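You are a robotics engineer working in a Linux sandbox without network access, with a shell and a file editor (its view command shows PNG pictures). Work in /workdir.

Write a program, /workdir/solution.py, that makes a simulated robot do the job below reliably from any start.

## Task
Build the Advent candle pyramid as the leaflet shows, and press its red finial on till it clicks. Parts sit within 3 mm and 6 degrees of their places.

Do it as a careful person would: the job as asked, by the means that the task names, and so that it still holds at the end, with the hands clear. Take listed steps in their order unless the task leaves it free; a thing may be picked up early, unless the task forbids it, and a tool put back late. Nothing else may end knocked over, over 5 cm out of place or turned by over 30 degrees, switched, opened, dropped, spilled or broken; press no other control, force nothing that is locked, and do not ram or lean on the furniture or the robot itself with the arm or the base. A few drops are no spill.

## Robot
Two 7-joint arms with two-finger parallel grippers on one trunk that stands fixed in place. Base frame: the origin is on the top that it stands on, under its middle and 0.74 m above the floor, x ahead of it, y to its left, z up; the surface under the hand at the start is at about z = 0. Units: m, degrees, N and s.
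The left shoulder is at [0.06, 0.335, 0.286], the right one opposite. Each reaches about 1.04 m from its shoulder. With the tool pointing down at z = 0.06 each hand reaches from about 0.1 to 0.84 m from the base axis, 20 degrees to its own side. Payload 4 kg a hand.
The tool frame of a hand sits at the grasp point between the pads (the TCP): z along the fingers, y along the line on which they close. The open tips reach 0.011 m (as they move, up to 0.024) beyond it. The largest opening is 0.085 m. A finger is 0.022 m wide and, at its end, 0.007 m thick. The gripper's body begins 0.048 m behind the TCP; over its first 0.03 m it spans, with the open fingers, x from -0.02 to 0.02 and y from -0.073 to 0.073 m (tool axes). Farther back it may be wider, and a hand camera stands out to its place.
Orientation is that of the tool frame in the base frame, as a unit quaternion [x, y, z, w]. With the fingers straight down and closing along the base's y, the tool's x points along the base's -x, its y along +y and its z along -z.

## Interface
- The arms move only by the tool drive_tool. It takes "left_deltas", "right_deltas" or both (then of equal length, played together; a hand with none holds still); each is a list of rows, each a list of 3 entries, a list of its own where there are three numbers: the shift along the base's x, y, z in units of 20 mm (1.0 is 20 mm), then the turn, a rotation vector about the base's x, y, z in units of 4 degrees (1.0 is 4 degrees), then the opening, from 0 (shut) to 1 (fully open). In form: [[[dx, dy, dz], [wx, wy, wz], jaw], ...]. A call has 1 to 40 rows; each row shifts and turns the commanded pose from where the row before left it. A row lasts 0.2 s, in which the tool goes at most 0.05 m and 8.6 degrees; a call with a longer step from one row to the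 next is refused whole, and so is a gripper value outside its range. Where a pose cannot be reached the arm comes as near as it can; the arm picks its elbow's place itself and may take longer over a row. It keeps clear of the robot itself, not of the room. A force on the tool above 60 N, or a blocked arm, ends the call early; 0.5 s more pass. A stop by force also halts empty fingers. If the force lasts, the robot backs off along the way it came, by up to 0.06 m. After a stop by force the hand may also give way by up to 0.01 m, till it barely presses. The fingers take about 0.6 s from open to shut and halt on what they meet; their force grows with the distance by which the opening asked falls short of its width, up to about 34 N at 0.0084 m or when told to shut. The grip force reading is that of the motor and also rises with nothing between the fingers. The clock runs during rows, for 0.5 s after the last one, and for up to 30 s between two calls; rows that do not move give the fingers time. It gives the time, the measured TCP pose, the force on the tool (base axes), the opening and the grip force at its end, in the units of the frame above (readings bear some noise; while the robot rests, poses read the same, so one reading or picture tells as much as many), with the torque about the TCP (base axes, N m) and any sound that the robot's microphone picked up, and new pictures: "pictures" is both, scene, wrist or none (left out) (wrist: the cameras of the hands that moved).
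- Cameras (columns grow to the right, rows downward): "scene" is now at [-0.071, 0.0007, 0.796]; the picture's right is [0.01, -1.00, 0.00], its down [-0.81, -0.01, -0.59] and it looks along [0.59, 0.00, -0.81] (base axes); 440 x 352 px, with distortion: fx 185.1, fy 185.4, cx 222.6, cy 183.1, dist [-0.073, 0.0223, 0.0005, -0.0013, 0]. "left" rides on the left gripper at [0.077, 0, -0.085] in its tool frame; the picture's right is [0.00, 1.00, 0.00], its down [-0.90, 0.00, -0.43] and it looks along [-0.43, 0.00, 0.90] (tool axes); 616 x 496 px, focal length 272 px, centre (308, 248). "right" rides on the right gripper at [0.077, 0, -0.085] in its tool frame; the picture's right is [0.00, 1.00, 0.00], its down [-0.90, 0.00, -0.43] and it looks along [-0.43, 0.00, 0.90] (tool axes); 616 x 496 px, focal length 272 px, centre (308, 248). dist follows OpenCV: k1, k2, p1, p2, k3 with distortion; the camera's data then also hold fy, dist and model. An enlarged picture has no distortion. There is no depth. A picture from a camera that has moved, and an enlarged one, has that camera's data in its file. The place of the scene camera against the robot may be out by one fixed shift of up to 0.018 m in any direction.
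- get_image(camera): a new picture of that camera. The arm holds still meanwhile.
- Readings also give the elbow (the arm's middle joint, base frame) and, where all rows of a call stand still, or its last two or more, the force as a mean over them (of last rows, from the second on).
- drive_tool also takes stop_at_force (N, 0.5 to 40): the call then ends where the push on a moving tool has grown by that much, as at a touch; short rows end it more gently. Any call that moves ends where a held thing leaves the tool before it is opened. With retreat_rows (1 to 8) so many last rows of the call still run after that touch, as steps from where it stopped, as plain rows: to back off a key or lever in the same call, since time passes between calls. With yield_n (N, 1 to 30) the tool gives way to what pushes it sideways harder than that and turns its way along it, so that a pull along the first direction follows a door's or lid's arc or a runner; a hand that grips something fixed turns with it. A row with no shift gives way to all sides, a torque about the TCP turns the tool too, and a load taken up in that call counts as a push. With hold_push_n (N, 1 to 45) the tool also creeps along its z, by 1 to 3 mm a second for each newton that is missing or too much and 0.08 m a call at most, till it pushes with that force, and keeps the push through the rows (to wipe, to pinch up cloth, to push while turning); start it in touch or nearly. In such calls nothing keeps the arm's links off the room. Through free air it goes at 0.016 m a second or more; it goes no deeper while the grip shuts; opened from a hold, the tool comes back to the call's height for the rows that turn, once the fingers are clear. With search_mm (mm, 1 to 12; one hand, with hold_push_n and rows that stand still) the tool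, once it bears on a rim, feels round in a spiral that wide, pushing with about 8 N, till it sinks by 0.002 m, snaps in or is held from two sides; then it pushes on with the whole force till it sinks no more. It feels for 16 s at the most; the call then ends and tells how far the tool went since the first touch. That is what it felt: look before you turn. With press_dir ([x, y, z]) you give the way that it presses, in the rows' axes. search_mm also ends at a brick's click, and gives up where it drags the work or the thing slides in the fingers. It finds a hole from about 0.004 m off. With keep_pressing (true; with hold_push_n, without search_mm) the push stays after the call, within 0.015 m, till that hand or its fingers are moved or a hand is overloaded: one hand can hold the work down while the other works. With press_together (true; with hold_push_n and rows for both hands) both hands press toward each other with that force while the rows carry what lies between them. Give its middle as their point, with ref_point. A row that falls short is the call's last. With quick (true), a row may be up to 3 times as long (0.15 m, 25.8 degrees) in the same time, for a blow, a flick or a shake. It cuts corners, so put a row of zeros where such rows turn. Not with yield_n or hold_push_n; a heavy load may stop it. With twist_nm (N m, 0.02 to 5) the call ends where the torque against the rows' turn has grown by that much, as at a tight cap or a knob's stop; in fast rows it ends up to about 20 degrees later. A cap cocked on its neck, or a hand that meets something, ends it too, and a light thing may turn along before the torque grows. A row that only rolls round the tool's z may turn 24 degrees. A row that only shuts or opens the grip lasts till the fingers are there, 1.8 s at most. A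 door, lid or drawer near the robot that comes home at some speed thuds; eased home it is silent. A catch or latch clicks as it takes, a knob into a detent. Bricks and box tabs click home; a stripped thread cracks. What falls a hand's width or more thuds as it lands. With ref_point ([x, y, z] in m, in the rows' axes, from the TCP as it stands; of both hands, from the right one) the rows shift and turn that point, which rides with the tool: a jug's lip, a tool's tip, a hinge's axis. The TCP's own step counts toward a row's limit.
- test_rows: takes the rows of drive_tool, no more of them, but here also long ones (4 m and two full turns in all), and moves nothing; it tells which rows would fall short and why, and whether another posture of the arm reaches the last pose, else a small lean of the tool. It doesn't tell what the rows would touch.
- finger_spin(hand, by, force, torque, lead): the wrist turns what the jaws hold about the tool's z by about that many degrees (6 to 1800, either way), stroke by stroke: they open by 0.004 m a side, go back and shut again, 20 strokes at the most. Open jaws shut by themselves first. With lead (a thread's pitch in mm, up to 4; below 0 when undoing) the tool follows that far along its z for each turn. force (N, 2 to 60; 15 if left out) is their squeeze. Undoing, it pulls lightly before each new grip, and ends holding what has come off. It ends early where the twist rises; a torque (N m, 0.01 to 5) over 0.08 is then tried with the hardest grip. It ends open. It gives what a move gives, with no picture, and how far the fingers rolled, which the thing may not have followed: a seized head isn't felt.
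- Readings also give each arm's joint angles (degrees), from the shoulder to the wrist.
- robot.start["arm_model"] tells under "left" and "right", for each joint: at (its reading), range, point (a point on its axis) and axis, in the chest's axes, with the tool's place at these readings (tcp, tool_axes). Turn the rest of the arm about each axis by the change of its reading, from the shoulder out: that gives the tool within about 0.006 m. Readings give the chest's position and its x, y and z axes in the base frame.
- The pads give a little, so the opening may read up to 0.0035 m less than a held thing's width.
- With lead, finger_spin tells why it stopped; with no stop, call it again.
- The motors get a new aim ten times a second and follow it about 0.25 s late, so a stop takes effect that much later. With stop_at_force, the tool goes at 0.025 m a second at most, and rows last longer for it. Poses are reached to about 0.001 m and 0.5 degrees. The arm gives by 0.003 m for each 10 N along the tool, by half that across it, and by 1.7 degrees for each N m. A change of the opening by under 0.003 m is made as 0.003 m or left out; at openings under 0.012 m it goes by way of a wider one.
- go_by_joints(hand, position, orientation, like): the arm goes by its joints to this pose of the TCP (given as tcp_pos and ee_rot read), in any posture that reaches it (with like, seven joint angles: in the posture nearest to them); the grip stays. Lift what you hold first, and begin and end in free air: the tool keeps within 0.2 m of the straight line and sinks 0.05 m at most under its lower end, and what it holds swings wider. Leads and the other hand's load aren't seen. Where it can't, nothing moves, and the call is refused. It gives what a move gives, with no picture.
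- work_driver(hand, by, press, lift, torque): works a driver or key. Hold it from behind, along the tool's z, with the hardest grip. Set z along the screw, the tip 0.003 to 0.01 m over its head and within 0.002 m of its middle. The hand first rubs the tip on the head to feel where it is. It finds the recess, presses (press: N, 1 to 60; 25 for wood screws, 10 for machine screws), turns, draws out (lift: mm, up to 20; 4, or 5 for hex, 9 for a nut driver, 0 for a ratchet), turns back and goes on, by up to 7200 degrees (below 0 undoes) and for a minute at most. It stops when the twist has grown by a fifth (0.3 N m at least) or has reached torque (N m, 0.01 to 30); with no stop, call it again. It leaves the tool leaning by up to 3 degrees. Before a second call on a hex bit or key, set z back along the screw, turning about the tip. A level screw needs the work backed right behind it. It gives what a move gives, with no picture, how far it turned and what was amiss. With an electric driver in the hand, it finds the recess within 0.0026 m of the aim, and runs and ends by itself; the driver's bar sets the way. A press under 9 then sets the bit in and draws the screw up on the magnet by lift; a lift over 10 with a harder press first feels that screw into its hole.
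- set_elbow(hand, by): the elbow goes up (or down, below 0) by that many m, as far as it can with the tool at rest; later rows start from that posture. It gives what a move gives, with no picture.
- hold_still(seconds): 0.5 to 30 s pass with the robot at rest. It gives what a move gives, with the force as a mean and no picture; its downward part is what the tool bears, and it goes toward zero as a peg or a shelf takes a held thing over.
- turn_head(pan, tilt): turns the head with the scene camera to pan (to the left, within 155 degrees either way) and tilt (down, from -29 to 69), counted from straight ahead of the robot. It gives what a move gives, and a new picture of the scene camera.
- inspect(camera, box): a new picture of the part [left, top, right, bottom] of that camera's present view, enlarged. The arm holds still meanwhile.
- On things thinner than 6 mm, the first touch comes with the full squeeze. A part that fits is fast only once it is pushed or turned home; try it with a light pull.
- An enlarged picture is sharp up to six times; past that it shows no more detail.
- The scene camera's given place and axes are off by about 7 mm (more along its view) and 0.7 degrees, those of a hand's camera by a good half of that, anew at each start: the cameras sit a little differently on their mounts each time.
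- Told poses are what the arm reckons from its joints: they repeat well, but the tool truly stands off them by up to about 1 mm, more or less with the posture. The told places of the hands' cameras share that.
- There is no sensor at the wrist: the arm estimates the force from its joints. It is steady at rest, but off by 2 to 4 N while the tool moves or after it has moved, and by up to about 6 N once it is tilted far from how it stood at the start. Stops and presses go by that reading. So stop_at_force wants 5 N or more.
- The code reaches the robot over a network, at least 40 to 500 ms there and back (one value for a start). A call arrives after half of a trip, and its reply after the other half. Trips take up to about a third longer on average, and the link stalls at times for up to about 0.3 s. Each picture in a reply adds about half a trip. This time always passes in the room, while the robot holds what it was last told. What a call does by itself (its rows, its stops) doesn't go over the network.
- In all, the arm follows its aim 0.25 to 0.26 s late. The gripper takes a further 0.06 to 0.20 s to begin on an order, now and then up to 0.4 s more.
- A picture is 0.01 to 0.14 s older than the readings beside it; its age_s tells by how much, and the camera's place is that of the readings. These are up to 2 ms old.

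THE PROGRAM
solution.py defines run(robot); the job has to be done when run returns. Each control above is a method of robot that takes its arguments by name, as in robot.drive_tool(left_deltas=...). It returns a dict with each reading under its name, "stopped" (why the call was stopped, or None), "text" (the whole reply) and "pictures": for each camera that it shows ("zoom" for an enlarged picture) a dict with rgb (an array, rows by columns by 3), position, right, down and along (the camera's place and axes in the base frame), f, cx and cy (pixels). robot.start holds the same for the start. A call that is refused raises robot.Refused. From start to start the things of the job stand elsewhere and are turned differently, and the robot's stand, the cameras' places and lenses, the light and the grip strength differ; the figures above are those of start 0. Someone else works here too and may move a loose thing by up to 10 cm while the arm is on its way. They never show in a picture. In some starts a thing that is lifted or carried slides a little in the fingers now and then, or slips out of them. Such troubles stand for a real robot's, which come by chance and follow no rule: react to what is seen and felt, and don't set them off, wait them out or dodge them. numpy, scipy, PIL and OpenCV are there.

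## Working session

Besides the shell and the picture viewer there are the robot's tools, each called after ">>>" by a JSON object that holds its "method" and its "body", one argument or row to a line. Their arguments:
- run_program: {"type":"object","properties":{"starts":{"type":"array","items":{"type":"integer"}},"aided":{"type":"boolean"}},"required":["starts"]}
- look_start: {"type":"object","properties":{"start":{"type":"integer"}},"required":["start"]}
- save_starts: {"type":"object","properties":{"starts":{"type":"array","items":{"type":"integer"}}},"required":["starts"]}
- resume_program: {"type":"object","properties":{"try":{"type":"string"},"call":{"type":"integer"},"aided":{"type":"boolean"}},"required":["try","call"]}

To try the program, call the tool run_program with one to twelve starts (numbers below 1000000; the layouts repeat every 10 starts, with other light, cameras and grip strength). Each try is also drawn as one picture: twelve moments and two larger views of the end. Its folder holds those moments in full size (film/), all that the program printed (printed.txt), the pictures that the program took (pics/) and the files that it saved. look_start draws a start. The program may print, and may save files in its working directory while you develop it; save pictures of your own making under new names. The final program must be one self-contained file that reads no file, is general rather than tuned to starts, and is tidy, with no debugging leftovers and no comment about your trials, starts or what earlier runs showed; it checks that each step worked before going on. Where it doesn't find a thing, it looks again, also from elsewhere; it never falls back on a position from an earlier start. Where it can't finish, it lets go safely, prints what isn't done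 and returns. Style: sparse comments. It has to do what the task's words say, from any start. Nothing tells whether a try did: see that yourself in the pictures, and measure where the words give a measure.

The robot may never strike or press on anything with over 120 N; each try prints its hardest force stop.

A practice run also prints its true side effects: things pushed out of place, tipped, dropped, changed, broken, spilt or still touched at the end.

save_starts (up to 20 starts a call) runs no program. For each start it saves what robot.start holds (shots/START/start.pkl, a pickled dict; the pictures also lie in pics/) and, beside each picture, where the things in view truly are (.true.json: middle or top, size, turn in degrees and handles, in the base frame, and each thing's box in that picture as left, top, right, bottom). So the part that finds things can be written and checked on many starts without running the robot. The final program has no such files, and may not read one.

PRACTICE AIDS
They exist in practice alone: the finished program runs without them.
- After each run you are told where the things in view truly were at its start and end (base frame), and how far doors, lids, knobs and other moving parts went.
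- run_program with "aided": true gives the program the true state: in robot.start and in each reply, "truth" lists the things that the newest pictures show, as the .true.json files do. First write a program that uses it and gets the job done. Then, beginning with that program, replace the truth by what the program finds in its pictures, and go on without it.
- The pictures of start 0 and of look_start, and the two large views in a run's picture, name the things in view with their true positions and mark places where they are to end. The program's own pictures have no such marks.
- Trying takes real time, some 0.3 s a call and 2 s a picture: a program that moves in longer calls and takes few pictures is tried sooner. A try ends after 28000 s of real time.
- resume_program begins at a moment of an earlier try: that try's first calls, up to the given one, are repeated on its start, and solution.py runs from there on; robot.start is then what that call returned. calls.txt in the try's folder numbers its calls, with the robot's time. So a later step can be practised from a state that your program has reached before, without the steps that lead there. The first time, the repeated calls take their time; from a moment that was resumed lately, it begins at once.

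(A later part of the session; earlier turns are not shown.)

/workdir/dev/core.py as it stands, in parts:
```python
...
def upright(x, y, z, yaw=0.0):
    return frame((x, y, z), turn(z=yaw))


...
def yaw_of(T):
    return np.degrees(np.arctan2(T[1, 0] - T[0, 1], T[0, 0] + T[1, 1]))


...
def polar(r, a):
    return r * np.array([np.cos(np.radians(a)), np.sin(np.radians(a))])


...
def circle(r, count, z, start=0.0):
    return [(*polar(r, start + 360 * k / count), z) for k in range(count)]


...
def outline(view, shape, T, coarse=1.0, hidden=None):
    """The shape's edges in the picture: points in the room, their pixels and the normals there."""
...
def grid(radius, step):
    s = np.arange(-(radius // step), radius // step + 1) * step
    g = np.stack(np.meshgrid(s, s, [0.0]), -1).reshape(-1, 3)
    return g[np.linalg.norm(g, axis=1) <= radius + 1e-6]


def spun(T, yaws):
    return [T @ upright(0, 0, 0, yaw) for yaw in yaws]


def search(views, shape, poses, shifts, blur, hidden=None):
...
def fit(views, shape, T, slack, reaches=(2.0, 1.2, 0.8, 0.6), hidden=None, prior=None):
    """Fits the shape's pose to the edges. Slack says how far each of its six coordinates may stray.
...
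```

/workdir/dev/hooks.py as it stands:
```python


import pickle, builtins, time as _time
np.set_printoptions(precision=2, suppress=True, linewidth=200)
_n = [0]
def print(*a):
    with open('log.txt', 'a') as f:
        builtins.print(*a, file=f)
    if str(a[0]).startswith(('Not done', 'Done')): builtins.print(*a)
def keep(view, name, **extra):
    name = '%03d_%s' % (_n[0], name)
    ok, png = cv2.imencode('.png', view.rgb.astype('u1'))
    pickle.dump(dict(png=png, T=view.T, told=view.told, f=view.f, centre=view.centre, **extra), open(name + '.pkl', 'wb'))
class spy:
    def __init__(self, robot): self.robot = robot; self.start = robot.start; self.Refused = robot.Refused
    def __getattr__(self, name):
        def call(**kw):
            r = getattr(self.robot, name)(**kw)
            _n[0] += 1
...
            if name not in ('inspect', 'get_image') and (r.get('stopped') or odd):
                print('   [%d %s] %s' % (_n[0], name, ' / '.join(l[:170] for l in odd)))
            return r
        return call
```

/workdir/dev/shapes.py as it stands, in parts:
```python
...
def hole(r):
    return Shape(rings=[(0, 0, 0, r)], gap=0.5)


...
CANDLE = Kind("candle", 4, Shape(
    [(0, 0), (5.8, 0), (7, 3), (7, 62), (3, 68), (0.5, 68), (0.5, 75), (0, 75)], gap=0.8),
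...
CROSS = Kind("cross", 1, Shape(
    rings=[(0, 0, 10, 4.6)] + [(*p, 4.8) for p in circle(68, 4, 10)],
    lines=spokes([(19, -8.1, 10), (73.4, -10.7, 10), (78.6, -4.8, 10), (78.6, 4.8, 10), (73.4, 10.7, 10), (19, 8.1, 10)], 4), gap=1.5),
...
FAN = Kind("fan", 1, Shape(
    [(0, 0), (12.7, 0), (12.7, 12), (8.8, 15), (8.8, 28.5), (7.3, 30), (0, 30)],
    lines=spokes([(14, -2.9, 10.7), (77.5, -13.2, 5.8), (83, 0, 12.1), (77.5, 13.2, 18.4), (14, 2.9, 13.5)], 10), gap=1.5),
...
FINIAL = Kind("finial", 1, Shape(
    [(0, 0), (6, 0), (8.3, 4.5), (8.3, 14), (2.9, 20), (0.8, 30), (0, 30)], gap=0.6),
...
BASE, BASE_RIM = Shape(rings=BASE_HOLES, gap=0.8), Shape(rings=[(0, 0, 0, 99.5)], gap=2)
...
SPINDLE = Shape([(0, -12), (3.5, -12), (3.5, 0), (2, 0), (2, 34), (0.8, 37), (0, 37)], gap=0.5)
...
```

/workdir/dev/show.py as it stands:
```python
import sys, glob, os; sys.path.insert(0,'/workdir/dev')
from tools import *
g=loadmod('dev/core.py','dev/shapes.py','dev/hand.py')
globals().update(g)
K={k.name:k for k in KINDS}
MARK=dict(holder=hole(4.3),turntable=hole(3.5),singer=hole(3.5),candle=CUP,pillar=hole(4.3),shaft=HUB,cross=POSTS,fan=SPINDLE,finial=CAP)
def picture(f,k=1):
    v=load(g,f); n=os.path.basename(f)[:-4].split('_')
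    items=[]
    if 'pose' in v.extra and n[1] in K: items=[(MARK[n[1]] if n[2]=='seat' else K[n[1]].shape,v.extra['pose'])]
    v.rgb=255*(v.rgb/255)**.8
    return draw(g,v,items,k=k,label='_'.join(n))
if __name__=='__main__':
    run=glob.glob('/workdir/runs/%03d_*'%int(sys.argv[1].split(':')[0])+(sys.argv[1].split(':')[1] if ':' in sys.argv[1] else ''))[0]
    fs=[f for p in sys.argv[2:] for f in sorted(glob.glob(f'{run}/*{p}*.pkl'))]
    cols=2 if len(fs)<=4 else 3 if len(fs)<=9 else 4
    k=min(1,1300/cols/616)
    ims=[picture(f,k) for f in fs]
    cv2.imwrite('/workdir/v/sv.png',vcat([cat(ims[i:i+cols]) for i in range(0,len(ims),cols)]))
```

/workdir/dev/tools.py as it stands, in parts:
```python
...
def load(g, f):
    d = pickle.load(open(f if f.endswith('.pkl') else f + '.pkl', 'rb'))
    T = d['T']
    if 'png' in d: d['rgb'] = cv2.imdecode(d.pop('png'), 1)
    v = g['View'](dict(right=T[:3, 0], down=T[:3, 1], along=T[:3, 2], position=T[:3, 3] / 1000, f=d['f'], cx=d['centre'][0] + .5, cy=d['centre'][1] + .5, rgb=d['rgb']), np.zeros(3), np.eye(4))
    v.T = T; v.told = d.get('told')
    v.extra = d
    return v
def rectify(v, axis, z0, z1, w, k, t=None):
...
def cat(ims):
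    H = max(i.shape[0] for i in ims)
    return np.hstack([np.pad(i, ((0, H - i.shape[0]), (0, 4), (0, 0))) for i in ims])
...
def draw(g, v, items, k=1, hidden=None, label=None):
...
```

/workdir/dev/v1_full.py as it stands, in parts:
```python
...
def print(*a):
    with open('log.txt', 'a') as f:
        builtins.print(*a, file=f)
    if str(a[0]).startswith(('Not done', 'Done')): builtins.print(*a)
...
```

```bash
cd /workdir && cat > /tmp/p.py <<'E'
import sys,glob; sys.path.insert(0,'dev')
from show import *
ims=[]
for name in sys.argv[1:]:
    kind=K[name]
    vs=[load(g,f) for f in sorted(glob.glob(f'runs/018_start3/*{name}_m*.pkl'))]
    T=vs[0].extra['pose']
    yaws={'turntable':range(-10,10),'cross':range(-4,5),'fan':range(-4,5)}.get(name,[0])
    T,s=search(vs,kind.shape,spun(T,yaws),np.concatenate([grid(3,.5)+[0,0,z] for z in (-1,0,1)]),.7)
    T,sh=fit(vs,kind.shape,T,(3,3,3,0,0,2 if len(yaws)>1 else 0))
    print(name,T[:3,3],yaw_of(T),round(s,2),round(sh,2))
    if name in('cross','fan','turntable'): continue
    k=9 if kind.height<80 else 6
    z0=10; z1=int(T[2,3]+kind.height+5)
    for v in vs[:2]:
        im=rectify(v,T[:2,3],z0,z1,int(kind.radius+4),k)
        w=int(kind.radius+4)
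        # model edges mapped on the same plane
        X,_,_=outline(v,kind.shape,T,.7)
        a=np.array([*T[:2,3],0]); n=a-v.eye; n[2]=0; n/=np.linalg.norm(n); t=np.array([n[1],-n[0],0])
        r=X-v.eye; P=v.eye+r*(((a-v.eye)@n)/(r@n))[:,None]
        for p in P: cv2.circle(im,(int(((p-a)@t+w)*k*16),int((z1-p[2])*k*16)),10,(0,255,0),-1,cv2.LINE_AA,4)
        ims.append(im)
cv2.imwrite('v/sv.png',cat(ims))
E
python3 /tmp/p.py cross fan turntable pillar shaft candle holder singer finial >/tmp/o.txt; cat /tmp/o.txt; python3 /tmp/p.py pillar shaft candle > /dev/null
```

```text
cross [534.04 261.85  25.5 ] 1.3276172695425343 0.84 0.81
fan [403.96 340.62  13.11] 19.12306379287686 0.85 0.44
turntable [ 460.65 -346.39   17.06] -3.6047023282195294 0.7 0.47
pillar [ 377.3  -237.02   15.18] -6.654136932657253e-18 0.61 0.51
shaft [ 467.01 -242.54   15.3 ] -1.5297701559827767e-16 0.7 0.72
candle [349.83 199.6    3.34] 2.4790609228269277e-17 0.73 0.57
holder [ 557.23 -248.56   16.46] 2.7786421675973033e-18 0.7 0.47
singer [ 608.54 -303.69   15.39] -1.4092666082942873e-17 0.76 0.7
finial [591.48 335.56  14.06] 7.877212309245861e-18 0.75 0.64
```

View /workdir/v/sv.png

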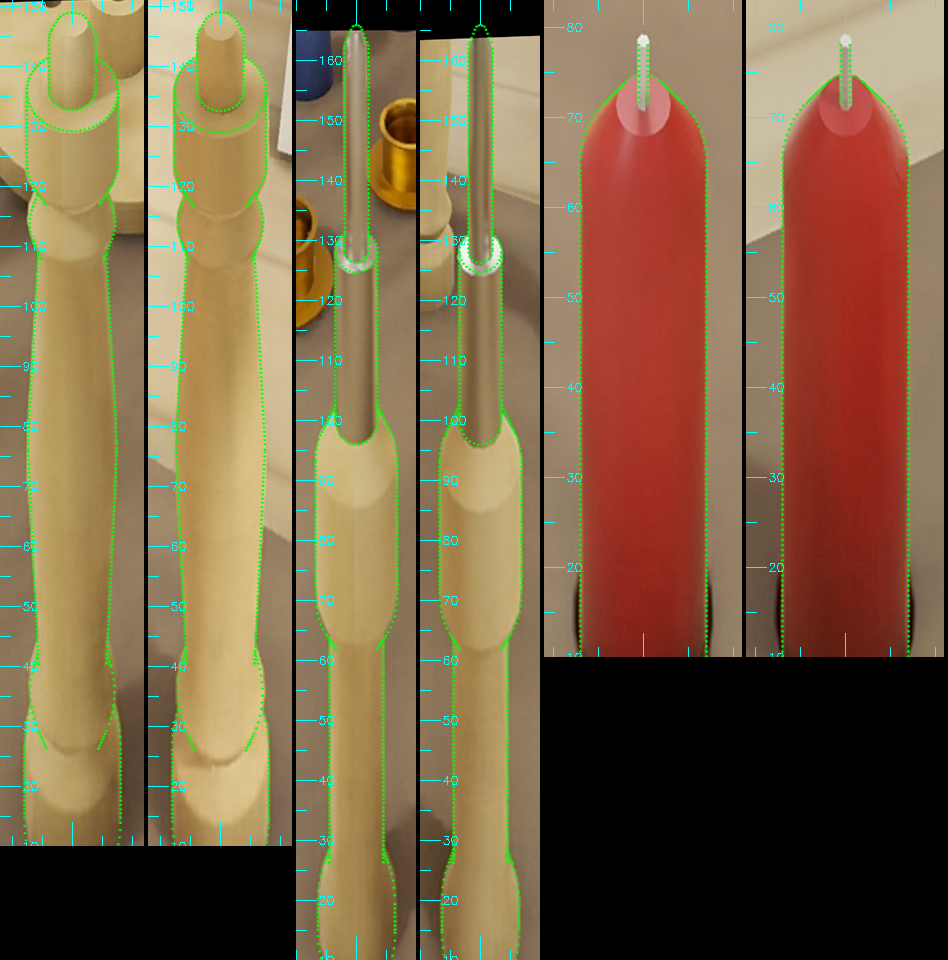

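```bash
cd /workdir && cat > /tmp/p2.py <<'E'
import sys,glob; sys.path.insert(0,'dev')
from show import *
def L(st,*pats): return [load(g,f) for p in pats for f in sorted(glob.glob(f'runs/017_start{st}/*{p}*.pkl'))]
def F(tag,vs,shape,T,yaws=[0]):
    T,s=search(vs,shape,spun(T,yaws),np.concatenate([grid(3,.5)+[0,0,z] for z in np.arange(-4,3)]),.7)
    T,sh=fit(vs,shape,T,(3,3,3,0,0,2 if len(yaws)>1 else 0))
    print(tag,T[:3,3],round(yaw_of(T),1),round(s,2),round(sh,2)); return T
for st in (0,4):
    vs=L(st,'final'); B=vs[0].extra['base']; print('base',B[:3,3],yaw_of(B))
    a=F('rim',vs,BASE_RIM,B)
    b=F('fan',vs,FAN.shape,B@upright(0,0,143,90),range(-6,7,2))
    c=F('finial',vs,FINIAL.shape,B@upright(0,0,172))
    d=F('cross',vs,CROSS.shape,B@upright(0,0,121),range(-2,3))
    F('spindle',L(st,'cross_seat','fan_seat'),SPINDLE,B@upright(0,0,144))
    for ang in (45,135): F('candle',vs,CANDLE.shape,B@upright(*polar(80,ang),3))
ims=[draw(g,v,[(FAN.shape,b),(FINIAL.shape,c)]) for v in vs]
cv2.imwrite('v/sv.png',cat(ims))
# tray top from the ring of the candle's hole, and single rings
for name,rings in dict(candle=[(8,15)],holder=[(14.5,18.5),(9.9,35),(8.3,35)],turntable=[(47,26.5),(9,48.5),(3.4,48.5)],pillar=[(7.6,136)],fan=[(7.5,43.5),(12.7,26)],cross=[(4.6,35.5)],singer=[(8.5,57.5),(5.3,64)]).items():
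    vs=[load(g,f) for f in sorted(glob.glob(f'runs/018_start3/*{name}_m*.pkl'))]
    T=vs[0].extra['pose']; T,s=search(vs,K[name].shape,[T],np.concatenate([grid(3,.5)+[0,0,z] for z in (-1,0,1)]),.7)
    for r,z in rings:
        best=max(((search(vs,hole(rr),[upright(*T[:2,3],z)],np.concatenate([grid(.6,.2)+[0,0,dz] for dz in np.arange(-2,2.1,.1)]),.2),rr) for rr in np.arange(r-.8,r+.81,.1)),key=lambda x:x[0][1])
        print(name,r,z,'->',round(best[1],2),best[0][0][:3,3],round(best[0][1],2))
E
python3 /tmp/p2.py
```

```text
base [543.84 -33.2   20.  ] -14.187176216087487
rim [543.24 -33.55  20.29] -14.2 0.42 0.36
fan [543.59 -34.1  161.37] 75.6 0.53 0.43
finial [543.66 -33.77 190.33] -14.2 0.78 0.73
cross [543.86 -33.72 140.71] -13.8 0.3 0.29
spindle [543.46 -33.18 162.69] -14.2 0.64 0.84
candle [611.61   8.57  21.74] -14.2 0.41 0.44
candle [504.53  36.88  25.19] -14.2 -0.01 0.21
base [505.7  -35.09  20.  ] -14.707203725057159
rim [506.37 -33.5   21.17] -14.7 0.41 0.41
fan [506.32 -33.4  160.81] 74.9 0.51 0.38
finial [506.44 -33.27 189.52] -14.7 0.78 0.66
cross [506.35 -33.01 139.4 ] -14.3 0.27 0.24
spindle [506.93 -33.15 162.8 ] -14.7 0.61 0.86
candle [574.63   7.05  22.26] -14.7 0.46 0.46
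candle [465.39  37.18  25.94] -14.7 -0.03 0.19
candle 8 15 -> 7.8 [349.5 199.5  15.4] 0.53
holder 14.5 18.5 -> 14.7 [ 557.2 -248.8   19.4] 0.59
holder 9.9 35 -> 9.1 [ 557.4 -249.4   34.6] 0.79
holder 8.3 35 -> 8.6 [ 557.  -249.4   34.1] 0.81
turntable 47 26.5 -> 46.8 [ 460.7 -346.5   26.9] 0.89
turntable 9 48.5 -> 8.9 [ 460.5 -346.5   46.9] 0.51
turntable 3.4 48.5 -> 3.3 [ 460.7 -346.5   47. ] 0.96
pillar 7.6 136 -> 8.0 [ 377.5 -237.   135.9] 0.4
fan 7.5 43.5 -> 8.3 [403.8 340.8  42.6] 0.7
fan 12.7 26 -> 12.4 [403.8 340.6  27.2] 0.43
cross 4.6 35.5 -> 4.6 [534.  261.9  35.7] 0.96
singer 8.5 57.5 -> 8.7 [ 608.5 -303.7   56.7] 0.62
singer 5.3 64 -> 5.3 [ 608.5 -303.3   63.9] 0.74
```

View /workdir/v/sv.png

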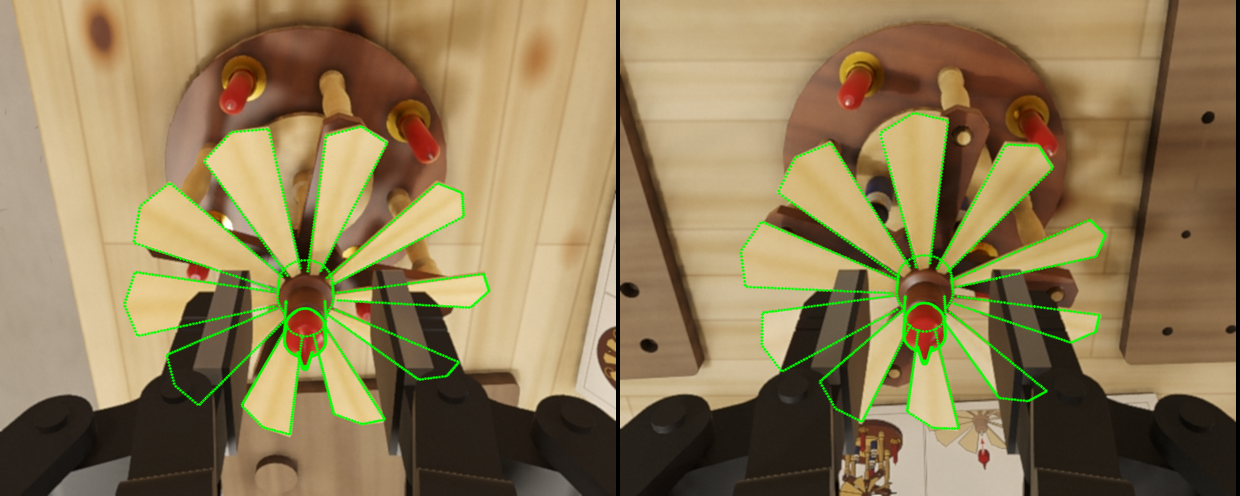

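```bash
cd /workdir && ls && cat build.sh && wc -l dev/*.py && cat dev/core.py
```

```text
build.sh
dev
pics
runs
shots
solution.py
start0
v
cd /workdir && cat dev/core.py dev/shapes.py dev/hand.py dev/hooks.py dev/job.py > solution.py && python3 -c "import solution"
   63 dev/ba.py
  318 dev/core.py
  120 dev/hand.py
   24 dev/hooks.py
  267 dev/job.py
   46 dev/lib0.py
   15 dev/mosaic.py
   27 dev/rect.py
  143 dev/shapes.py
   19 dev/show.py
   14 dev/tile.py
   44 dev/tools.py
  847 dev/v1_full.py
 1947 total
from dataclasses import dataclass

import cv2
import numpy as np
from scipy.optimize import least_squares
from scipy.spatial.transform import Rotation

# All lengths are in millimetres, all angles in degrees.
DOWN = np.diag([-1.0, 1.0, -1.0])


class Trouble(Exception):
    pass


# ---------------------------------------------------------------- geometry

def turn(x=0.0, y=0.0, z=0.0):
    return Rotation.from_rotvec([x, y, z], degrees=True).as_matrix()


def frame(p=(0, 0, 0), R=None):
    T = np.eye(4)
    T[:3, 3] = p
    if R is not None:
        T[:3, :3] = R
    return T


def upright(x, y, z, yaw=0.0):
    return frame((x, y, z), turn(z=yaw))


def screw(x):
    return frame(x[:3], turn(*x[3:6]))


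def apply(T, X):
    return np.asarray(X, float) @ T[:3, :3].T + T[:3, 3]


def inv(T):
    return frame(-T[:3, :3].T @ T[:3, 3], T[:3, :3].T)


def yaw_of(T):
    return np.degrees(np.arctan2(T[1, 0] - T[0, 1], T[0, 0] + T[1, 1]))


def tilt_of(T):
    return np.degrees(np.arccos(np.clip(T[2, 2], -1, 1)))


def wrap(a, period=360.0):
    return (a + period / 2) % period - period / 2


def polar(r, a):
    return r * np.array([np.cos(np.radians(a)), np.sin(np.radians(a))])


def dist(a, b):
    return float(np.linalg.norm(np.subtract(a, b)))


def between(a, b, step):
    return np.linspace(a, b, int(dist(a, b) / step) + 2)


def circle(r, count, z, start=0.0):
    return [(*polar(r, start + 360 * k / count), z) for k in range(count)]


# ---------------------------------------------------------------- pictures

LENS = frame((77, 0, -85), turn(y=-25.5) @ turn(z=90))


class View:
    def __init__(self, picture, tcp, mount):
        u, _, v = np.linalg.svd(np.stack([picture[k] for k in ("right", "down", "along")], 1))
        self.told = frame(tcp, u @ v @ LENS[:3, :3].T) @ LENS
        self.T = self.told @ mount
        self.f = picture["f"]
        self.centre = np.array([picture["cx"], picture["cy"]]) - 0.5
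        self.rgb = np.asarray(picture["rgb"], np.float32)
        self.size = np.array(self.rgb.shape[1::-1])
        self.lab = cv2.GaussianBlur(cv2.cvtColor(self.rgb / 255, cv2.COLOR_RGB2Lab), (0, 0), 0.8)
        self.fields = {}

    @property
    def eye(self):
        return self.T[:3, 3]

    def project(self, X):
        d = (X - self.eye) @ self.T[:3, :3]
        return self.centre + self.f * d[..., :2] / np.maximum(d[..., 2:], 1.0)

    def scale(self, X):
        """Pixels per millimetre at X."""
        return self.f / np.maximum((X - self.eye) @ self.T[:3, 2], 1.0)

    def on_level(self, uv, z):
        ray = np.append((np.asarray(uv) - self.centre) / self.f, 1) @ self.T[:3, :3].T
        return self.eye + ray * (z - self.eye[2]) / ray[2]

    def shows(self, uv, margin=2):
        return np.all((uv >= margin) & (uv < self.size - 1 - margin), -1)

    @staticmethod
    def sample(image, uv):
        flat = uv.reshape(-1, uv.shape[-2], 2).astype(np.float32)
        out = np.concatenate([cv2.remap(image, flat[i:i + 30000], None, cv2.INTER_LINEAR,
                                        borderMode=cv2.BORDER_REPLICATE)
                              for i in range(0, len(flat), 30000)])
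        return out.reshape(uv.shape[:-1] + image.shape[2:])

    def field(self, blur):
        """Edge direction as a doubled angle, of a length that saturates with the contrast."""
        blur = max(0.5, round(blur * 2) / 2)
        if blur not in self.fields:
            lab = cv2.GaussianBlur(self.lab, (0, 0), blur * 0.6)
            gx = cv2.Sobel(lab, cv2.CV_32F, 1, 0, scale=0.125)
            gy = cv2.Sobel(lab, cv2.CV_32F, 0, 1, scale=0.125)
            J = np.dstack([(gx * gx - gy * gy).sum(2), 2 * (gx * gy).sum(2), (gx * gx + gy * gy).sum(2)])
            J = cv2.GaussianBlur(J, (0, 0), blur * 0.6)
            field = J[..., :2] / (J[..., 2:] + (2.5 / (1 + 0.4 * blur)) ** 2)
            field[[0, -1]] = field[:, [0, -1]] = 0
            self.fields[blur] = np.ascontiguousarray(field)
        return self.fields[blur]


class Shape:
    """A turned solid, given by its (radius, height) profile, with further rings and lines on it."""

    def __init__(self, profile=(), rings=(), lines=(), gap=1.0):
        self.profile = np.array(profile, float).reshape(-1, 2)
        self.rings, self.lines, self.gap = rings, lines, gap
        if len(self.profile):
            self.low = self.profile[:, 1].min() - 1
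            cells = np.round((self.profile - [0, self.low]) * 10).astype(np.int32)
            self.solid = np.zeros(cells.max(0)[::-1] + 10, np.uint8)
            cv2.fillPoly(self.solid, [cells], 1)
        self.cloud = np.array([p for a, b in zip(self.profile, self.profile[1:]) for r, z in between(a, b, 6)
                               for p in circle(r, int(r) + 1, z)]
                              + [p for a, b in lines for p in between(a, b, 6)])

    def hides(self, X, eye):
        if not len(self.profile):
            return np.zeros(len(X), bool)
        ray = eye - X
        ray /= np.linalg.norm(ray, axis=1, keepdims=True)
        P = X[:, None] + ray[:, None] * np.geomspace(0.7, 120, 60)[:, None]
        r = np.minimum(np.hypot(P[..., 0], P[..., 1]) * 10 + 2, self.solid.shape[1] - 1)
        z = np.clip((P[..., 2] - self.low) * 10 + 1, 0, self.solid.shape[0] - 1)
        return self.solid[z.astype(int), r.astype(int)].any(1)

    def edges(self, eye, coarse=1.0):
        """Points and directions of the edges that an eye at this place sees."""
        gap = self.gap * coarse
        points, tangents = [], []

        def ring(x, y, z, r):
            a = np.linspace(0, 2 * np.pi, int(np.clip(2 * np.pi * r / gap, 10, 90)), endpoint=False)
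            out = np.stack([np.cos(a), np.sin(a), 0 * a], 1)
            return [x, y, z] + r * out, np.stack([-np.sin(a), np.cos(a), 0 * a], 1), out

        def line(a, b):
            length = dist(a, b)
            n = int(length / gap)
            if n:
                points.append(a + np.outer((np.arange(n) + 0.5) / n, b - a))
                tangents.append(np.tile((b - a) / length, (n, 1)))

        run = np.diff(self.profile, axis=0)
        normals = run[:, ::-1] * [1, -1] / np.linalg.norm(run, axis=1, keepdims=True)
        reach, bearing = np.hypot(*eye[:2]) + 1e-6, np.arctan2(eye[1], eye[0])
        for i, (nr, nz) in enumerate(normals):
            (r, z), (r2, z2) = self.profile[i:i + 2]
            if i and r > 0.5:
                X, D, out = ring(0, 0, z, r)
                faces = [((n[0] * out + [0, 0, n[1]]) * (eye - X)).sum(1) > 0 for n in normals[i - 1:i + 1]]
                keep = faces[0] != faces[1]
                if normals[i - 1] @ normals[i] < 0.3:
                    keep |= faces[0]
                points.append(X[keep])
                tangents.append(D[keep])
            if nr > 0.1:
                c = (nr * r - nz * (eye[2] - z)) / (nr * reach)
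                if abs(c) < 1:
                    for a in bearing + np.arccos(c) * np.array([1, -1]):
                        line(np.array([r * np.cos(a), r * np.sin(a), z]),
                             np.array([r2 * np.cos(a), r2 * np.sin(a), z2]))
        for spec in self.rings:
            X, D, _ = ring(*spec)
            points.append(X)
            tangents.append(D)
        for a, b in self.lines:
            line(np.array(a, float), np.array(b, float))
        X, D = np.concatenate(points), np.concatenate(tangents)
        seen = ~self.hides(X, eye)
        return X[seen], D[seen]


class Group:
    """Several shapes, each at its pose."""

    def __init__(self, members):
        self.members = members

    def edges(self, eye, coarse=1.0):
        points, tangents = [], []
        for i, (shape, T) in enumerate(self.members):
            X, D = shape.edges(apply(inv(T), eye), coarse)
            X, D = apply(T, X), D @ T[:3, :3].T
            for other, U in self.members[:i] + self.members[i + 1:]:
                seen = ~other.hides(apply(inv(U), X), apply(inv(U), eye))
                X, D = X[seen], D[seen]
            points.append(X)
            tangents.append(D)
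        return np.concatenate(points), np.concatenate(tangents)


def outline(view, shape, T, coarse=1.0, hidden=None):
    """The shape's edges in the picture: points in the room, their pixels and the normals there."""
    X, D = shape.edges(apply(inv(T), view.eye), coarse)
    X, D = apply(T, X), D @ T[:3, :3].T
    if hidden is not None:
        seen = ~hidden(X, view)
        X, D = X[seen], D[seen]
    uv = view.project(X)
    along = view.project(X + 0.1 * D) - uv
    along /= np.linalg.norm(along, axis=1, keepdims=True) + 1e-9
    return X, uv, along[:, ::-1] * [1, -1]


def match(view, shape, T, shifts, blur, hidden=None):
    """How well the picture's edges run along the shape's, for each shift of it."""
    X, _, n = outline(view, shape, T, max(1.0, blur), hidden)
    if len(X) < 8:
        return np.zeros(len(shifts))
    field = view.field(blur * view.scale(T[:3, 3]))
    doubled = np.stack([n[:, 0] ** 2 - n[:, 1] ** 2, 2 * n[:, 0] * n[:, 1]], 1)
    return (view.sample(field, view.project(X + shifts[:, None])) * doubled).sum(2).mean(1)


def grid(radius, step):
    s = np.arange(-(radius // step), radius // step + 1) * step
    g = np.stack(np.meshgrid(s, s, [0.0]), -1).reshape(-1, 3)
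    return g[np.linalg.norm(g, axis=1) <= radius + 1e-6]


def spun(T, yaws):
    return [T @ upright(0, 0, 0, yaw) for yaw in yaws]


def search(views, shape, poses, shifts, blur, hidden=None):
    best = poses[0], -1.0
    for T in poses:
        score = np.mean([match(v, shape, T, shifts, blur, hidden) for v in views], 0)
        if score.max() > best[1]:
            best = frame(shifts[score.argmax()]) @ T, float(score.max())
    return best


def find_edges(view, X, uv, n, reach):
    """For each point, how far along its normal the picture has an edge (pixels), and how surely."""
    scale = view.scale(X)
    span = np.maximum(reach * scale, 2.0)
    s = np.linspace(-1, 1, 25) * span[:, None]
    side = n[:, ::-1] * [1, -1] * np.maximum(0.3 * scale, 1.0)[:, None]
    P = uv[:, None] + s[..., None] * n[:, None]
    half = np.maximum(span / 12, 1.0)[:, None, None] * n[:, None]
    step = sum(view.sample(view.lab, P + half + k * side[:, None])
               - view.sample(view.lab, P - half + k * side[:, None]) for k in (-1, 0, 1)) / 3
    g = np.linalg.norm(step, axis=2)
    peak = np.zeros_like(g)
    peak[:, 1:-1] = g[:, 1:-1] * ((g[:, 1:-1] >= g[:, :-2]) & (g[:, 1:-1] >= g[:, 2:]))
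    k = np.clip((np.sqrt(peak) * np.exp(-np.linspace(-1, 1, 25) ** 2)).argmax(1), 1, 23)
    i = np.arange(len(k))
    a, b, c = g[i, k - 1], g[i, k], g[i, k + 1]
    offset = s[i, k] + np.clip((a - c) / (2 * (a - 2 * b + c) - 1e-6), -0.5, 0.5) * span / 12
    sure = peak[i, k] ** 2 / (peak[i, k] ** 2 + 9.0)
    return offset, sure * view.shows(uv)


def fit(views, shape, T, slack, reaches=(2.0, 1.2, 0.8, 0.6), hidden=None, prior=None):
    """Fits the shape's pose to the edges. Slack says how far each of its six coordinates may stray.
    Returns the pose and the share of the outline that lies on edges."""
    slack, prior, share = np.asarray(slack, float), T if prior is None else prior, 0.0
    for reach in reaches:
        rows, errors, weights, widths = [], [], [], []
        for view in views:
            X, uv, n = outline(view, shape, T, hidden=hidden)
            seen = view.shows(uv)
            X, uv, n = X[seen], uv[seen], n[seen]
            if len(X) < 8:
                continue
            offset, sure = find_edges(view, X, uv, n, reach)
            scale = view.scale(X)
            moves = [np.tile(e, (len(X), 1)) for e in np.eye(3)]
            moves += [np.radians(np.cross(e, X - T[:3, 3])) for e in np.eye(3)]
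            rows.append(np.stack([((view.project(X + 0.01 * m) - uv) * n).sum(1) * 100 / scale for m in moves], 1))
            errors.append(offset / scale)
            weights.append(sure)
            widths.append(np.maximum(reach / 4, 0.4 / scale))
        if not rows:
            return T, 0.0
        J, e, sure, width = map(np.concatenate, (rows, errors, weights, widths))
        strayed = np.append(T[:3, 3] - prior[:3, 3],
                            Rotation.from_matrix(T[:3, :3] @ prior[:3, :3].T).as_rotvec(degrees=True))
        stiff, x = 1 / np.maximum(slack, 1e-4) ** 2, np.zeros(6)
        for _ in range(6):
            w = sure / (1 + ((e - J @ x) / width) ** 2) ** 2 / 0.3 ** 2
            x = np.linalg.solve(J.T @ (J * w[:, None]) + np.diag(stiff), J.T @ (w * e) - stiff * strayed)
        T = frame(T[:3, 3] + x[:3], turn(*x[3:]) @ T[:3, :3])
        share = float(np.mean(sure * (np.abs(e - J @ x) < 1.7 * width)))
    return T, share
```

```bash
cd /workdir && cat dev/shapes.py dev/hand.py dev/hooks.py
```

```text
# ---------------------------------------------------------------- the kit

def spokes(corners, count):
    return [(turn(z=360 * k / count) @ a, turn(z=360 * k / count) @ b)
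            for k in range(count) for a, b in zip(corners, corners[1:])]


def axis(*heights):
    return [(0, 0, z) for z in heights]


def hole(r):
    return Shape(rings=[(0, 0, 0, r)], gap=0.5)


# Ranges of hue and of chroma.
RED, BROWN, BRASS = ((10, 52), (22, 150)), ((20, 70), (9, 60)), ((50, 105), (20, 150))
PALE, DARK = ((58, 110), (15, 70)), ((-180, 180), (0, 24))


@dataclass(eq=False)
class Kind:
    """A kind of part. Its origin is where it bears on its seat."""
    name: str
    count: int
    shape: Shape
    paint: tuple
    spots: list            # points at which it shows that paint
    tip: float             # where the fingertips go
    width: float           # the opening when it is held there
    gates: tuple           # heights above its seat at which it begins to engage
    stock: float = 15.0    # its height while it waits on its tray
    period: float = 0.0    # its symmetry, if it is not round
    aside: tuple = (0, 0)  # where the hand must have the seat to see it past the part

    @property
    def radius(self):
        return np.hypot(*self.shape.cloud[:, :2].T).max()

    @property
    def height(self):
        return self.shape.cloud[:, 2].max()


HOLDER = Kind("holder", 4, Shape(
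    [(0, -11), (2.9, -11), (3.9, -9), (3.9, 0), (6, 0), (14.5, 2), (14.5, 3.3), (9, 2.5), (9, 17), (9.9, 18.6),
     (8.3, 18.6), (7.6, 17), (7.6, 3), (0, 3)], gap=0.7),
    BRASS, circle(12, 6, 3) + circle(9, 4, 18), tip=5, width=20.5, gates=(11,))
TURNTABLE = Kind("turntable", 1, Shape(
    [(0, -11), (3.1, -11), (3.1, 0), (12, 0), (12, 2), (47, 2), (47, 9.6), (9, 9.6), (9, 31.6), (3.4, 31.6), (3.4, 20), (0, 20)],
    rings=[(*p, 3.5) for p in circle(32, 3, 9.6)]),
    PALE, circle(41, 8, 9.6), tip=14, width=18, gates=(11,), period=120, aside=(65, 0))
SINGER = Kind("singer", 3, Shape(
    [(0, -6.5), (2, -6.5), (3, -4.5), (3, 0), (10.4, 0), (10.4, 2), (9.4, 23.5), (7.5, 26.7), (9, 26.7), (9, 28.5), (4, 30.5),
     (6.8, 33), (6.8, 41), (8.5, 41), (8.5, 42.3), (5.4, 42.3), (5.8, 48), (5, 49), (0, 49)], gap=0.7),
    DARK, axis(2, 6, 10, 46), tip=24.5, width=18, gates=(6.5,), period=360)
CANDLE = Kind("candle", 4, Shape(
    [(0, 0), (5.8, 0), (7, 3), (7, 62), (3, 68), (0.5, 68), (0.5, 75), (0, 75)], gap=0.8),
    RED, axis(16, 26, 36, 46, 56), tip=35, width=14, gates=(16,), stock=4)
PILLAR = Kind("pillar", 4, Shape(
    [(0, -11), (3, -11), (4, -9), (4, 0), (8, 0), (8, 12), (5.2, 16), (7, 21), (5.7, 26), (7.4, 62), (5.6, 95), (7.1, 99),
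     (5.2, 104.5), (7.6, 109), (7.6, 121), (3.9, 121), (3.9, 129.5), (2.8, 131.6), (0, 131.6)]),
    PALE, axis(6, 30, 55, 80, 100, 115), tip=95, width=15.6, gates=(11,))
SHAFT = Kind("shaft", 1, Shape(
    [(0, -12), (2, -12), (3, -10), (3, 0), (6.4, 0), (6.4, 5), (4.5, 11), (4.5, 51), (6.8, 56), (6.8, 78.5), (4, 85), (3.5, 85),
     (3.5, 113), (2, 113), (2, 147), (0.8, 150), (0, 150)]),
    PALE, axis(3, 20, 40, 60, 72), tip=87, width=7.1, gates=(12,))
CROSS = Kind("cross", 1, Shape(
    rings=[(0, 0, 10, 4.6)] + [(*p, 4.8) for p in circle(68, 4, 10)],
    lines=spokes([(19, -8.1, 10), (73.4, -10.7, 10), (78.6, -4.8, 10), (78.6, 4.8, 10), (73.4, 10.7, 10), (19, 8.1, 10)], 4), gap=1.5),
    BROWN, circle(30, 4, 10) + circle(52, 4, 10), tip=0, width=43, gates=(60.6, 23.6, 10.6), stock=26.3, period=90, aside=(70, 0))
FAN = Kind("fan", 1, Shape(
    [(0, 0), (12.7, 0), (12.7, 12), (8.8, 15), (8.8, 28.5), (7.3, 30), (0, 30)],
    lines=spokes([(14, -2.9, 10.7), (77.5, -13.2, 5.8), (83, 0, 12.1), (77.5, 13.2, 18.4), (14, 2.9, 13.5)], 10), gap=1.5),
    PALE, circle(60, 10, 12), tip=17, width=17.9, gates=(37,), period=36, aside=(70, 85))
FINIAL = Kind("finial", 1, Shape(
    [(0, 0), (6, 0), (8.3, 4.5), (8.3, 14), (2.9, 20), (0.8, 30), (0, 30)], gap=0.6),
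    RED, axis(4, 8, 12, 16), tip=2.5, width=16.8, gates=(7,))
KINDS = [FAN, CROSS, TURNTABLE, PILLAR, SHAFT, CANDLE, SINGER, HOLDER, FINIAL]

BASE_TOP = 20.0
BASE_HOLES = [(0, 0, 0, 3.5)] + [(*p, 4.3) for p in circle(68, 4, 0) + circle(80, 4, 0, 45)]
BASE, BASE_RIM = Shape(rings=BASE_HOLES, gap=0.8), Shape(rings=[(0, 0, 0, 99.5)], gap=2)

# What is seen of the seats that are not plain holes, each with its origin at the seat.
CUP = Shape(HOLDER.shape.profile[4:] - [0, 3], gap=0.6)
HUB = Shape([(0, -22), (9, -22), (9, 0), (3.4, 0), (3.4, -11), (0, -11)], gap=0.6)
POSTS = Group([(PILLAR.shape, frame(p)) for p in circle(68, 4, -121)] + [(SHAFT.shape, frame((0, 0, -89.4)))])
SPINDLE = Shape([(0, -12), (3.5, -12), (3.5, 0), (2, 0), (2, 34), (0.8, 37), (0, 37)], gap=0.5)
CAP = Shape([(0, -15), (8.8, -15), (8.8, -1.5), (7.3, 0), (2, 0), (2, 4), (0.8, 7), (0, 7)], gap=0.5)


@dataclass(eq=False)
class Part:
    kind: Kind
    T: np.ndarray
    seated: bool = False

    def at(self, z):
        return apply(self.T, (0, 0, z))


def painted(views, kind, T, shifts):
    """For each shift, whether a part there would have its colour."""
    X = apply(T, kind.spots) + shifts[:, None]
    pixels = [v.project(X) for v in views]
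    _, a, b = np.median(np.concatenate([v.sample(v.lab, uv) for v, uv in zip(views, pixels)], 1), 1).T
    (h0, h1), (c0, c1) = kind.paint
    hue, chroma = np.degrees(np.arctan2(b, a)), np.hypot(a, b)
    shown = np.all([v.shows(uv).mean(1) > 0.5 for v, uv in zip(views, pixels)], 0)
    return shown & (h0 <= hue) & (hue <= h1) & (c0 <= chroma) & (chroma <= c1)


def sweep(views, kind, corner, far_corner):
    """Places in an area where a part of this kind may stand, the likeliest first."""
    step = 4 if kind.radius > 40 else 2
    s = np.arange(0, 48, step) - 24.0
    tile = np.stack(np.meshgrid(s, s, [0.0]), -1).reshape(-1, 3)
    yaws = np.arange(0, kind.period, 4) if kind in (CROSS, FAN) else [0]
    found = []
    for x in np.arange(corner[0] + 24, far_corner[0], 48):
        for y in np.arange(corner[1] + 24, far_corner[1], 48):
            for T in spun(upright(x, y, kind.stock), yaws):
                shifts = tile[painted(views, kind, T, tile)]
                if len(shifts):
                    found.append(search(views, kind.shape, [T], shifts, step))
    return sorted(found, key=lambda f: -f[1])


def facing(view, T):
    """A singer's pose with its x toward the red mouth, or None if the face is turned away."""
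    eye = apply(inv(T), view.eye)
    bearing = np.degrees(np.arctan2(eye[1], eye[0]))
    angles = bearing + np.arange(-70, 71)
    X = np.array([[(*polar(6.8, a), z) for a in angles] for z in np.arange(32, 36, 0.3)])
    _, a, b = view.sample(view.lab, view.project(apply(T, X))).T
    red = np.maximum(a - 0.5 * np.abs(b) - 4, 0).sum(1)
    if red.max() < 12:
        return None
    red *= np.abs(angles - angles[red.argmax()]) < 12
    return T @ upright(0, 0, 0, np.average(angles, weights=red))


# ---------------------------------------------------------------- hands

def reach(gap):
    """How far the fingertips stand out beyond the TCP."""
    return np.interp(gap, (16, 35, 60, 85), (24.3, 23, 19, 11))


def hand_boxes(gap):
    """The hand as boxes (low corner, high corner) in the tool frame."""
    g, t = gap / 2, reach(gap)
    fingers = np.array([[(-11, g, t - 40), (11, g + 14, t)], [(-20, g, t - 75), (20, g + 38, t - 39)]])
    body = [[(-20, -73, -95), (20, 73, -48)], [(-58, -40, -300), (40, 40, -78)],
            [(40, -21, -135), (100, 21, -82)], [(40, -35, -300), (85, 35, -125)]]
    return np.concatenate([fingers, np.sort(fingers * [1, -1, 1], 1), body])


def clearance(boxes, T, cloud):
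    X = apply(inv(T), cloud)[:, None]
    return np.linalg.norm(np.maximum(np.maximum(boxes[:, 0] - X, X - boxes[:, 1]), 0), axis=2).min(initial=100)


def tool(p, yaw):
    return frame(p, turn(z=yaw) @ DOWN)


class Hand:
    def __init__(self, robot, name):
        self.robot, self.name = robot, name
        self.side = 1 if name == "left" else -1
        self.jaw, self.yaw, self.mount = 1.0, 0.0, np.eye(4)
        self.part = self.grip = None
        self.read(robot.start)
        self.aim = self.T.copy()
        self.picture = robot.start["pictures"][name]

    def read(self, reply):
        get = lambda key: np.array(reply[f"{self.name}_{key}"])
        self.T = frame(1000 * get("tcp_pos"), Rotation.from_quat(get("ee_rot")).as_matrix())
        self.yaw += wrap(yaw_of(self.T @ frame(R=DOWN)) - self.yaw)
        self.force, self.gap = get("contact_force"), 1000 * float(get("finger_gap"))
        self.reply = reply

    @property
    def p(self):
        return self.T[:3, 3].copy()

    def can_turn_to(self, yaw):
        return -20 <= self.side * yaw <= 300

    def drive(self, rows, **options):
        for i in range(0, len(rows), 40):
            part = rows[i:i + 40]
            self.read(self.robot.drive_tool(**{self.name + "_deltas": part}, **options))
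            for shift, spin, _ in part:
                self.aim = frame(self.aim[:3, 3] + 20 * np.array(shift), turn(*4 * np.array(spin)) @ self.aim[:3, :3])
            off = Rotation.from_matrix(self.T[:3, :3] @ self.aim[:3, :3].T).as_rotvec(degrees=True)
            astray = self.reply["stopped"] or "hold_push_n" in options or dist(self.p, self.aim[:3, 3]) > 4
            k = 1.0 if astray else 0.3
            self.aim = frame(self.aim[:3, 3] + k * (self.p - self.aim[:3, 3]), turn(*k * off) @ self.aim[:3, :3])
            if self.reply["stopped"]:
                break
        if self.part and self.gap < self.part.kind.width - 3:
            raise Trouble(f"the {self.part.kind.name} slipped out")
        return self.reply["stopped"]

    def go(self, *poses, step=40.0, rest=1, **options):
        rows, at = [], self.aim
        for T in poses:
            shift = T[:3, 3] - at[:3, 3]
            spin = Rotation.from_matrix(T[:3, :3] @ at[:3, :3].T).as_rotvec(degrees=True)
            n = int(np.ceil(max(np.linalg.norm(shift) / step, np.linalg.norm(spin) / 8) - 1e-6))
            rows += [[(shift / n / 20).tolist(), (spin / n / 4).tolist(), self.jaw] for _ in range(n)]
            at = T
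        return self.drive(rows + [[[0, 0, 0], [0, 0, 0], self.jaw]] * rest, **options)

    def shift(self, by, **options):
        return self.go(frame(by) @ self.aim, **options)

    def home_in(self, grip, spot, heights, **options):
        """Lowers a point of the tool through these heights above a spot, setting it right at each."""
        for height in heights:
            off = spot + [0, 0, height] - apply(self.T, grip)
            slow = 2 if off[2] > -14 else 4
            if self.go(frame((*off[:2], max(off[2], -1.5))) @ self.aim, frame(off) @ self.aim, step=slow, rest=0, **options):
                return True
            print('   home', height, apply(self.T, grip) - spot)
        return False

    def open_to(self, gap, rest=1):
        self.jaw = float(np.clip(gap / 85, 0, 1))
        return self.drive([[[0, 0, 0], [0, 0, 0], self.jaw]] * (1 + rest))

    def boxes(self, gap=None):
        boxes = hand_boxes(max(self.gap, 85 * self.jaw) if gap is None else gap)
        if self.part:
            X = apply(self.grip, self.part.kind.shape.cloud)
            boxes = np.concatenate([boxes, [[X.min(0), X.max(0)]]])
        return boxes

    def hidden(self, X, view):
        """Which points the fingers hide from the hand's camera."""
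        to_tool = LENS @ self.mount @ inv(view.T)
        eye = apply(to_tool, view.eye)
        t = (hand_boxes(self.gap + 1)[:5, :, None] - eye) / (apply(to_tool, X) - eye + 1e-9)
        return (t.min(1).max(2) < np.minimum(t.max(1).min(2), 1)).any(0)

    def look(self, at=None, width=None):
        """A picture, enlarged so as to show about this width round a point."""
        picture = self.picture
        if at is not None:
            d = apply(inv(self.T @ LENS @ self.mount), at)
            size = np.array(picture["rgb"].shape[1::-1])
            half = np.clip(width * picture["f"] / d[2] / size[1], 1 / 6, 1) * size / 2
            mid = np.clip([picture["cx"], picture["cy"]] + picture["f"] * d[:2] / d[2], half, size - half)
            box = [int(round(x)) for x in (*(mid - half), *(mid + half))]
            if half[0] < 0.45 * size[0]:
                return View(self.robot.inspect(camera=self.name, box=box)["pictures"]["zoom"], self.p, self.mount)
        return View(self.robot.get_image(camera=self.name)["pictures"][self.name], self.p, self.mount)


import pickle, builtins, time as _time
np.set_printoptions(precision=2, suppress=True, linewidth=200)
_n = [0]
def print(*a):
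    with open('log.txt', 'a') as f:
        builtins.print(*a, file=f)
    if str(a[0]).startswith(('Not done', 'Done')): builtins.print(*a)
def keep(view, name, **extra):
    name = '%03d_%s' % (_n[0], name)
    ok, png = cv2.imencode('.png', view.rgb.astype('u1'))
    pickle.dump(dict(png=png, T=view.T, told=view.told, f=view.f, centre=view.centre, **extra), open(name + '.pkl', 'wb'))
class spy:
    def __init__(self, robot): self.robot = robot; self.start = robot.start; self.Refused = robot.Refused
    def __getattr__(self, name):
        def call(**kw):
            r = getattr(self.robot, name)(**kw)
            _n[0] += 1
            odd = [l for l in r['text'].split('\n') if not l.startswith(('time', 'left_', 'right_', 'chest', 'head', 'left joints', 'right joints')) and l.strip()]
            if name not in ('inspect', 'get_image') and (r.get('stopped') or odd):
                print('   [%d %s] %s' % (_n[0], name, ' / '.join(l[:170] for l in odd)))
            return r
        return call
```

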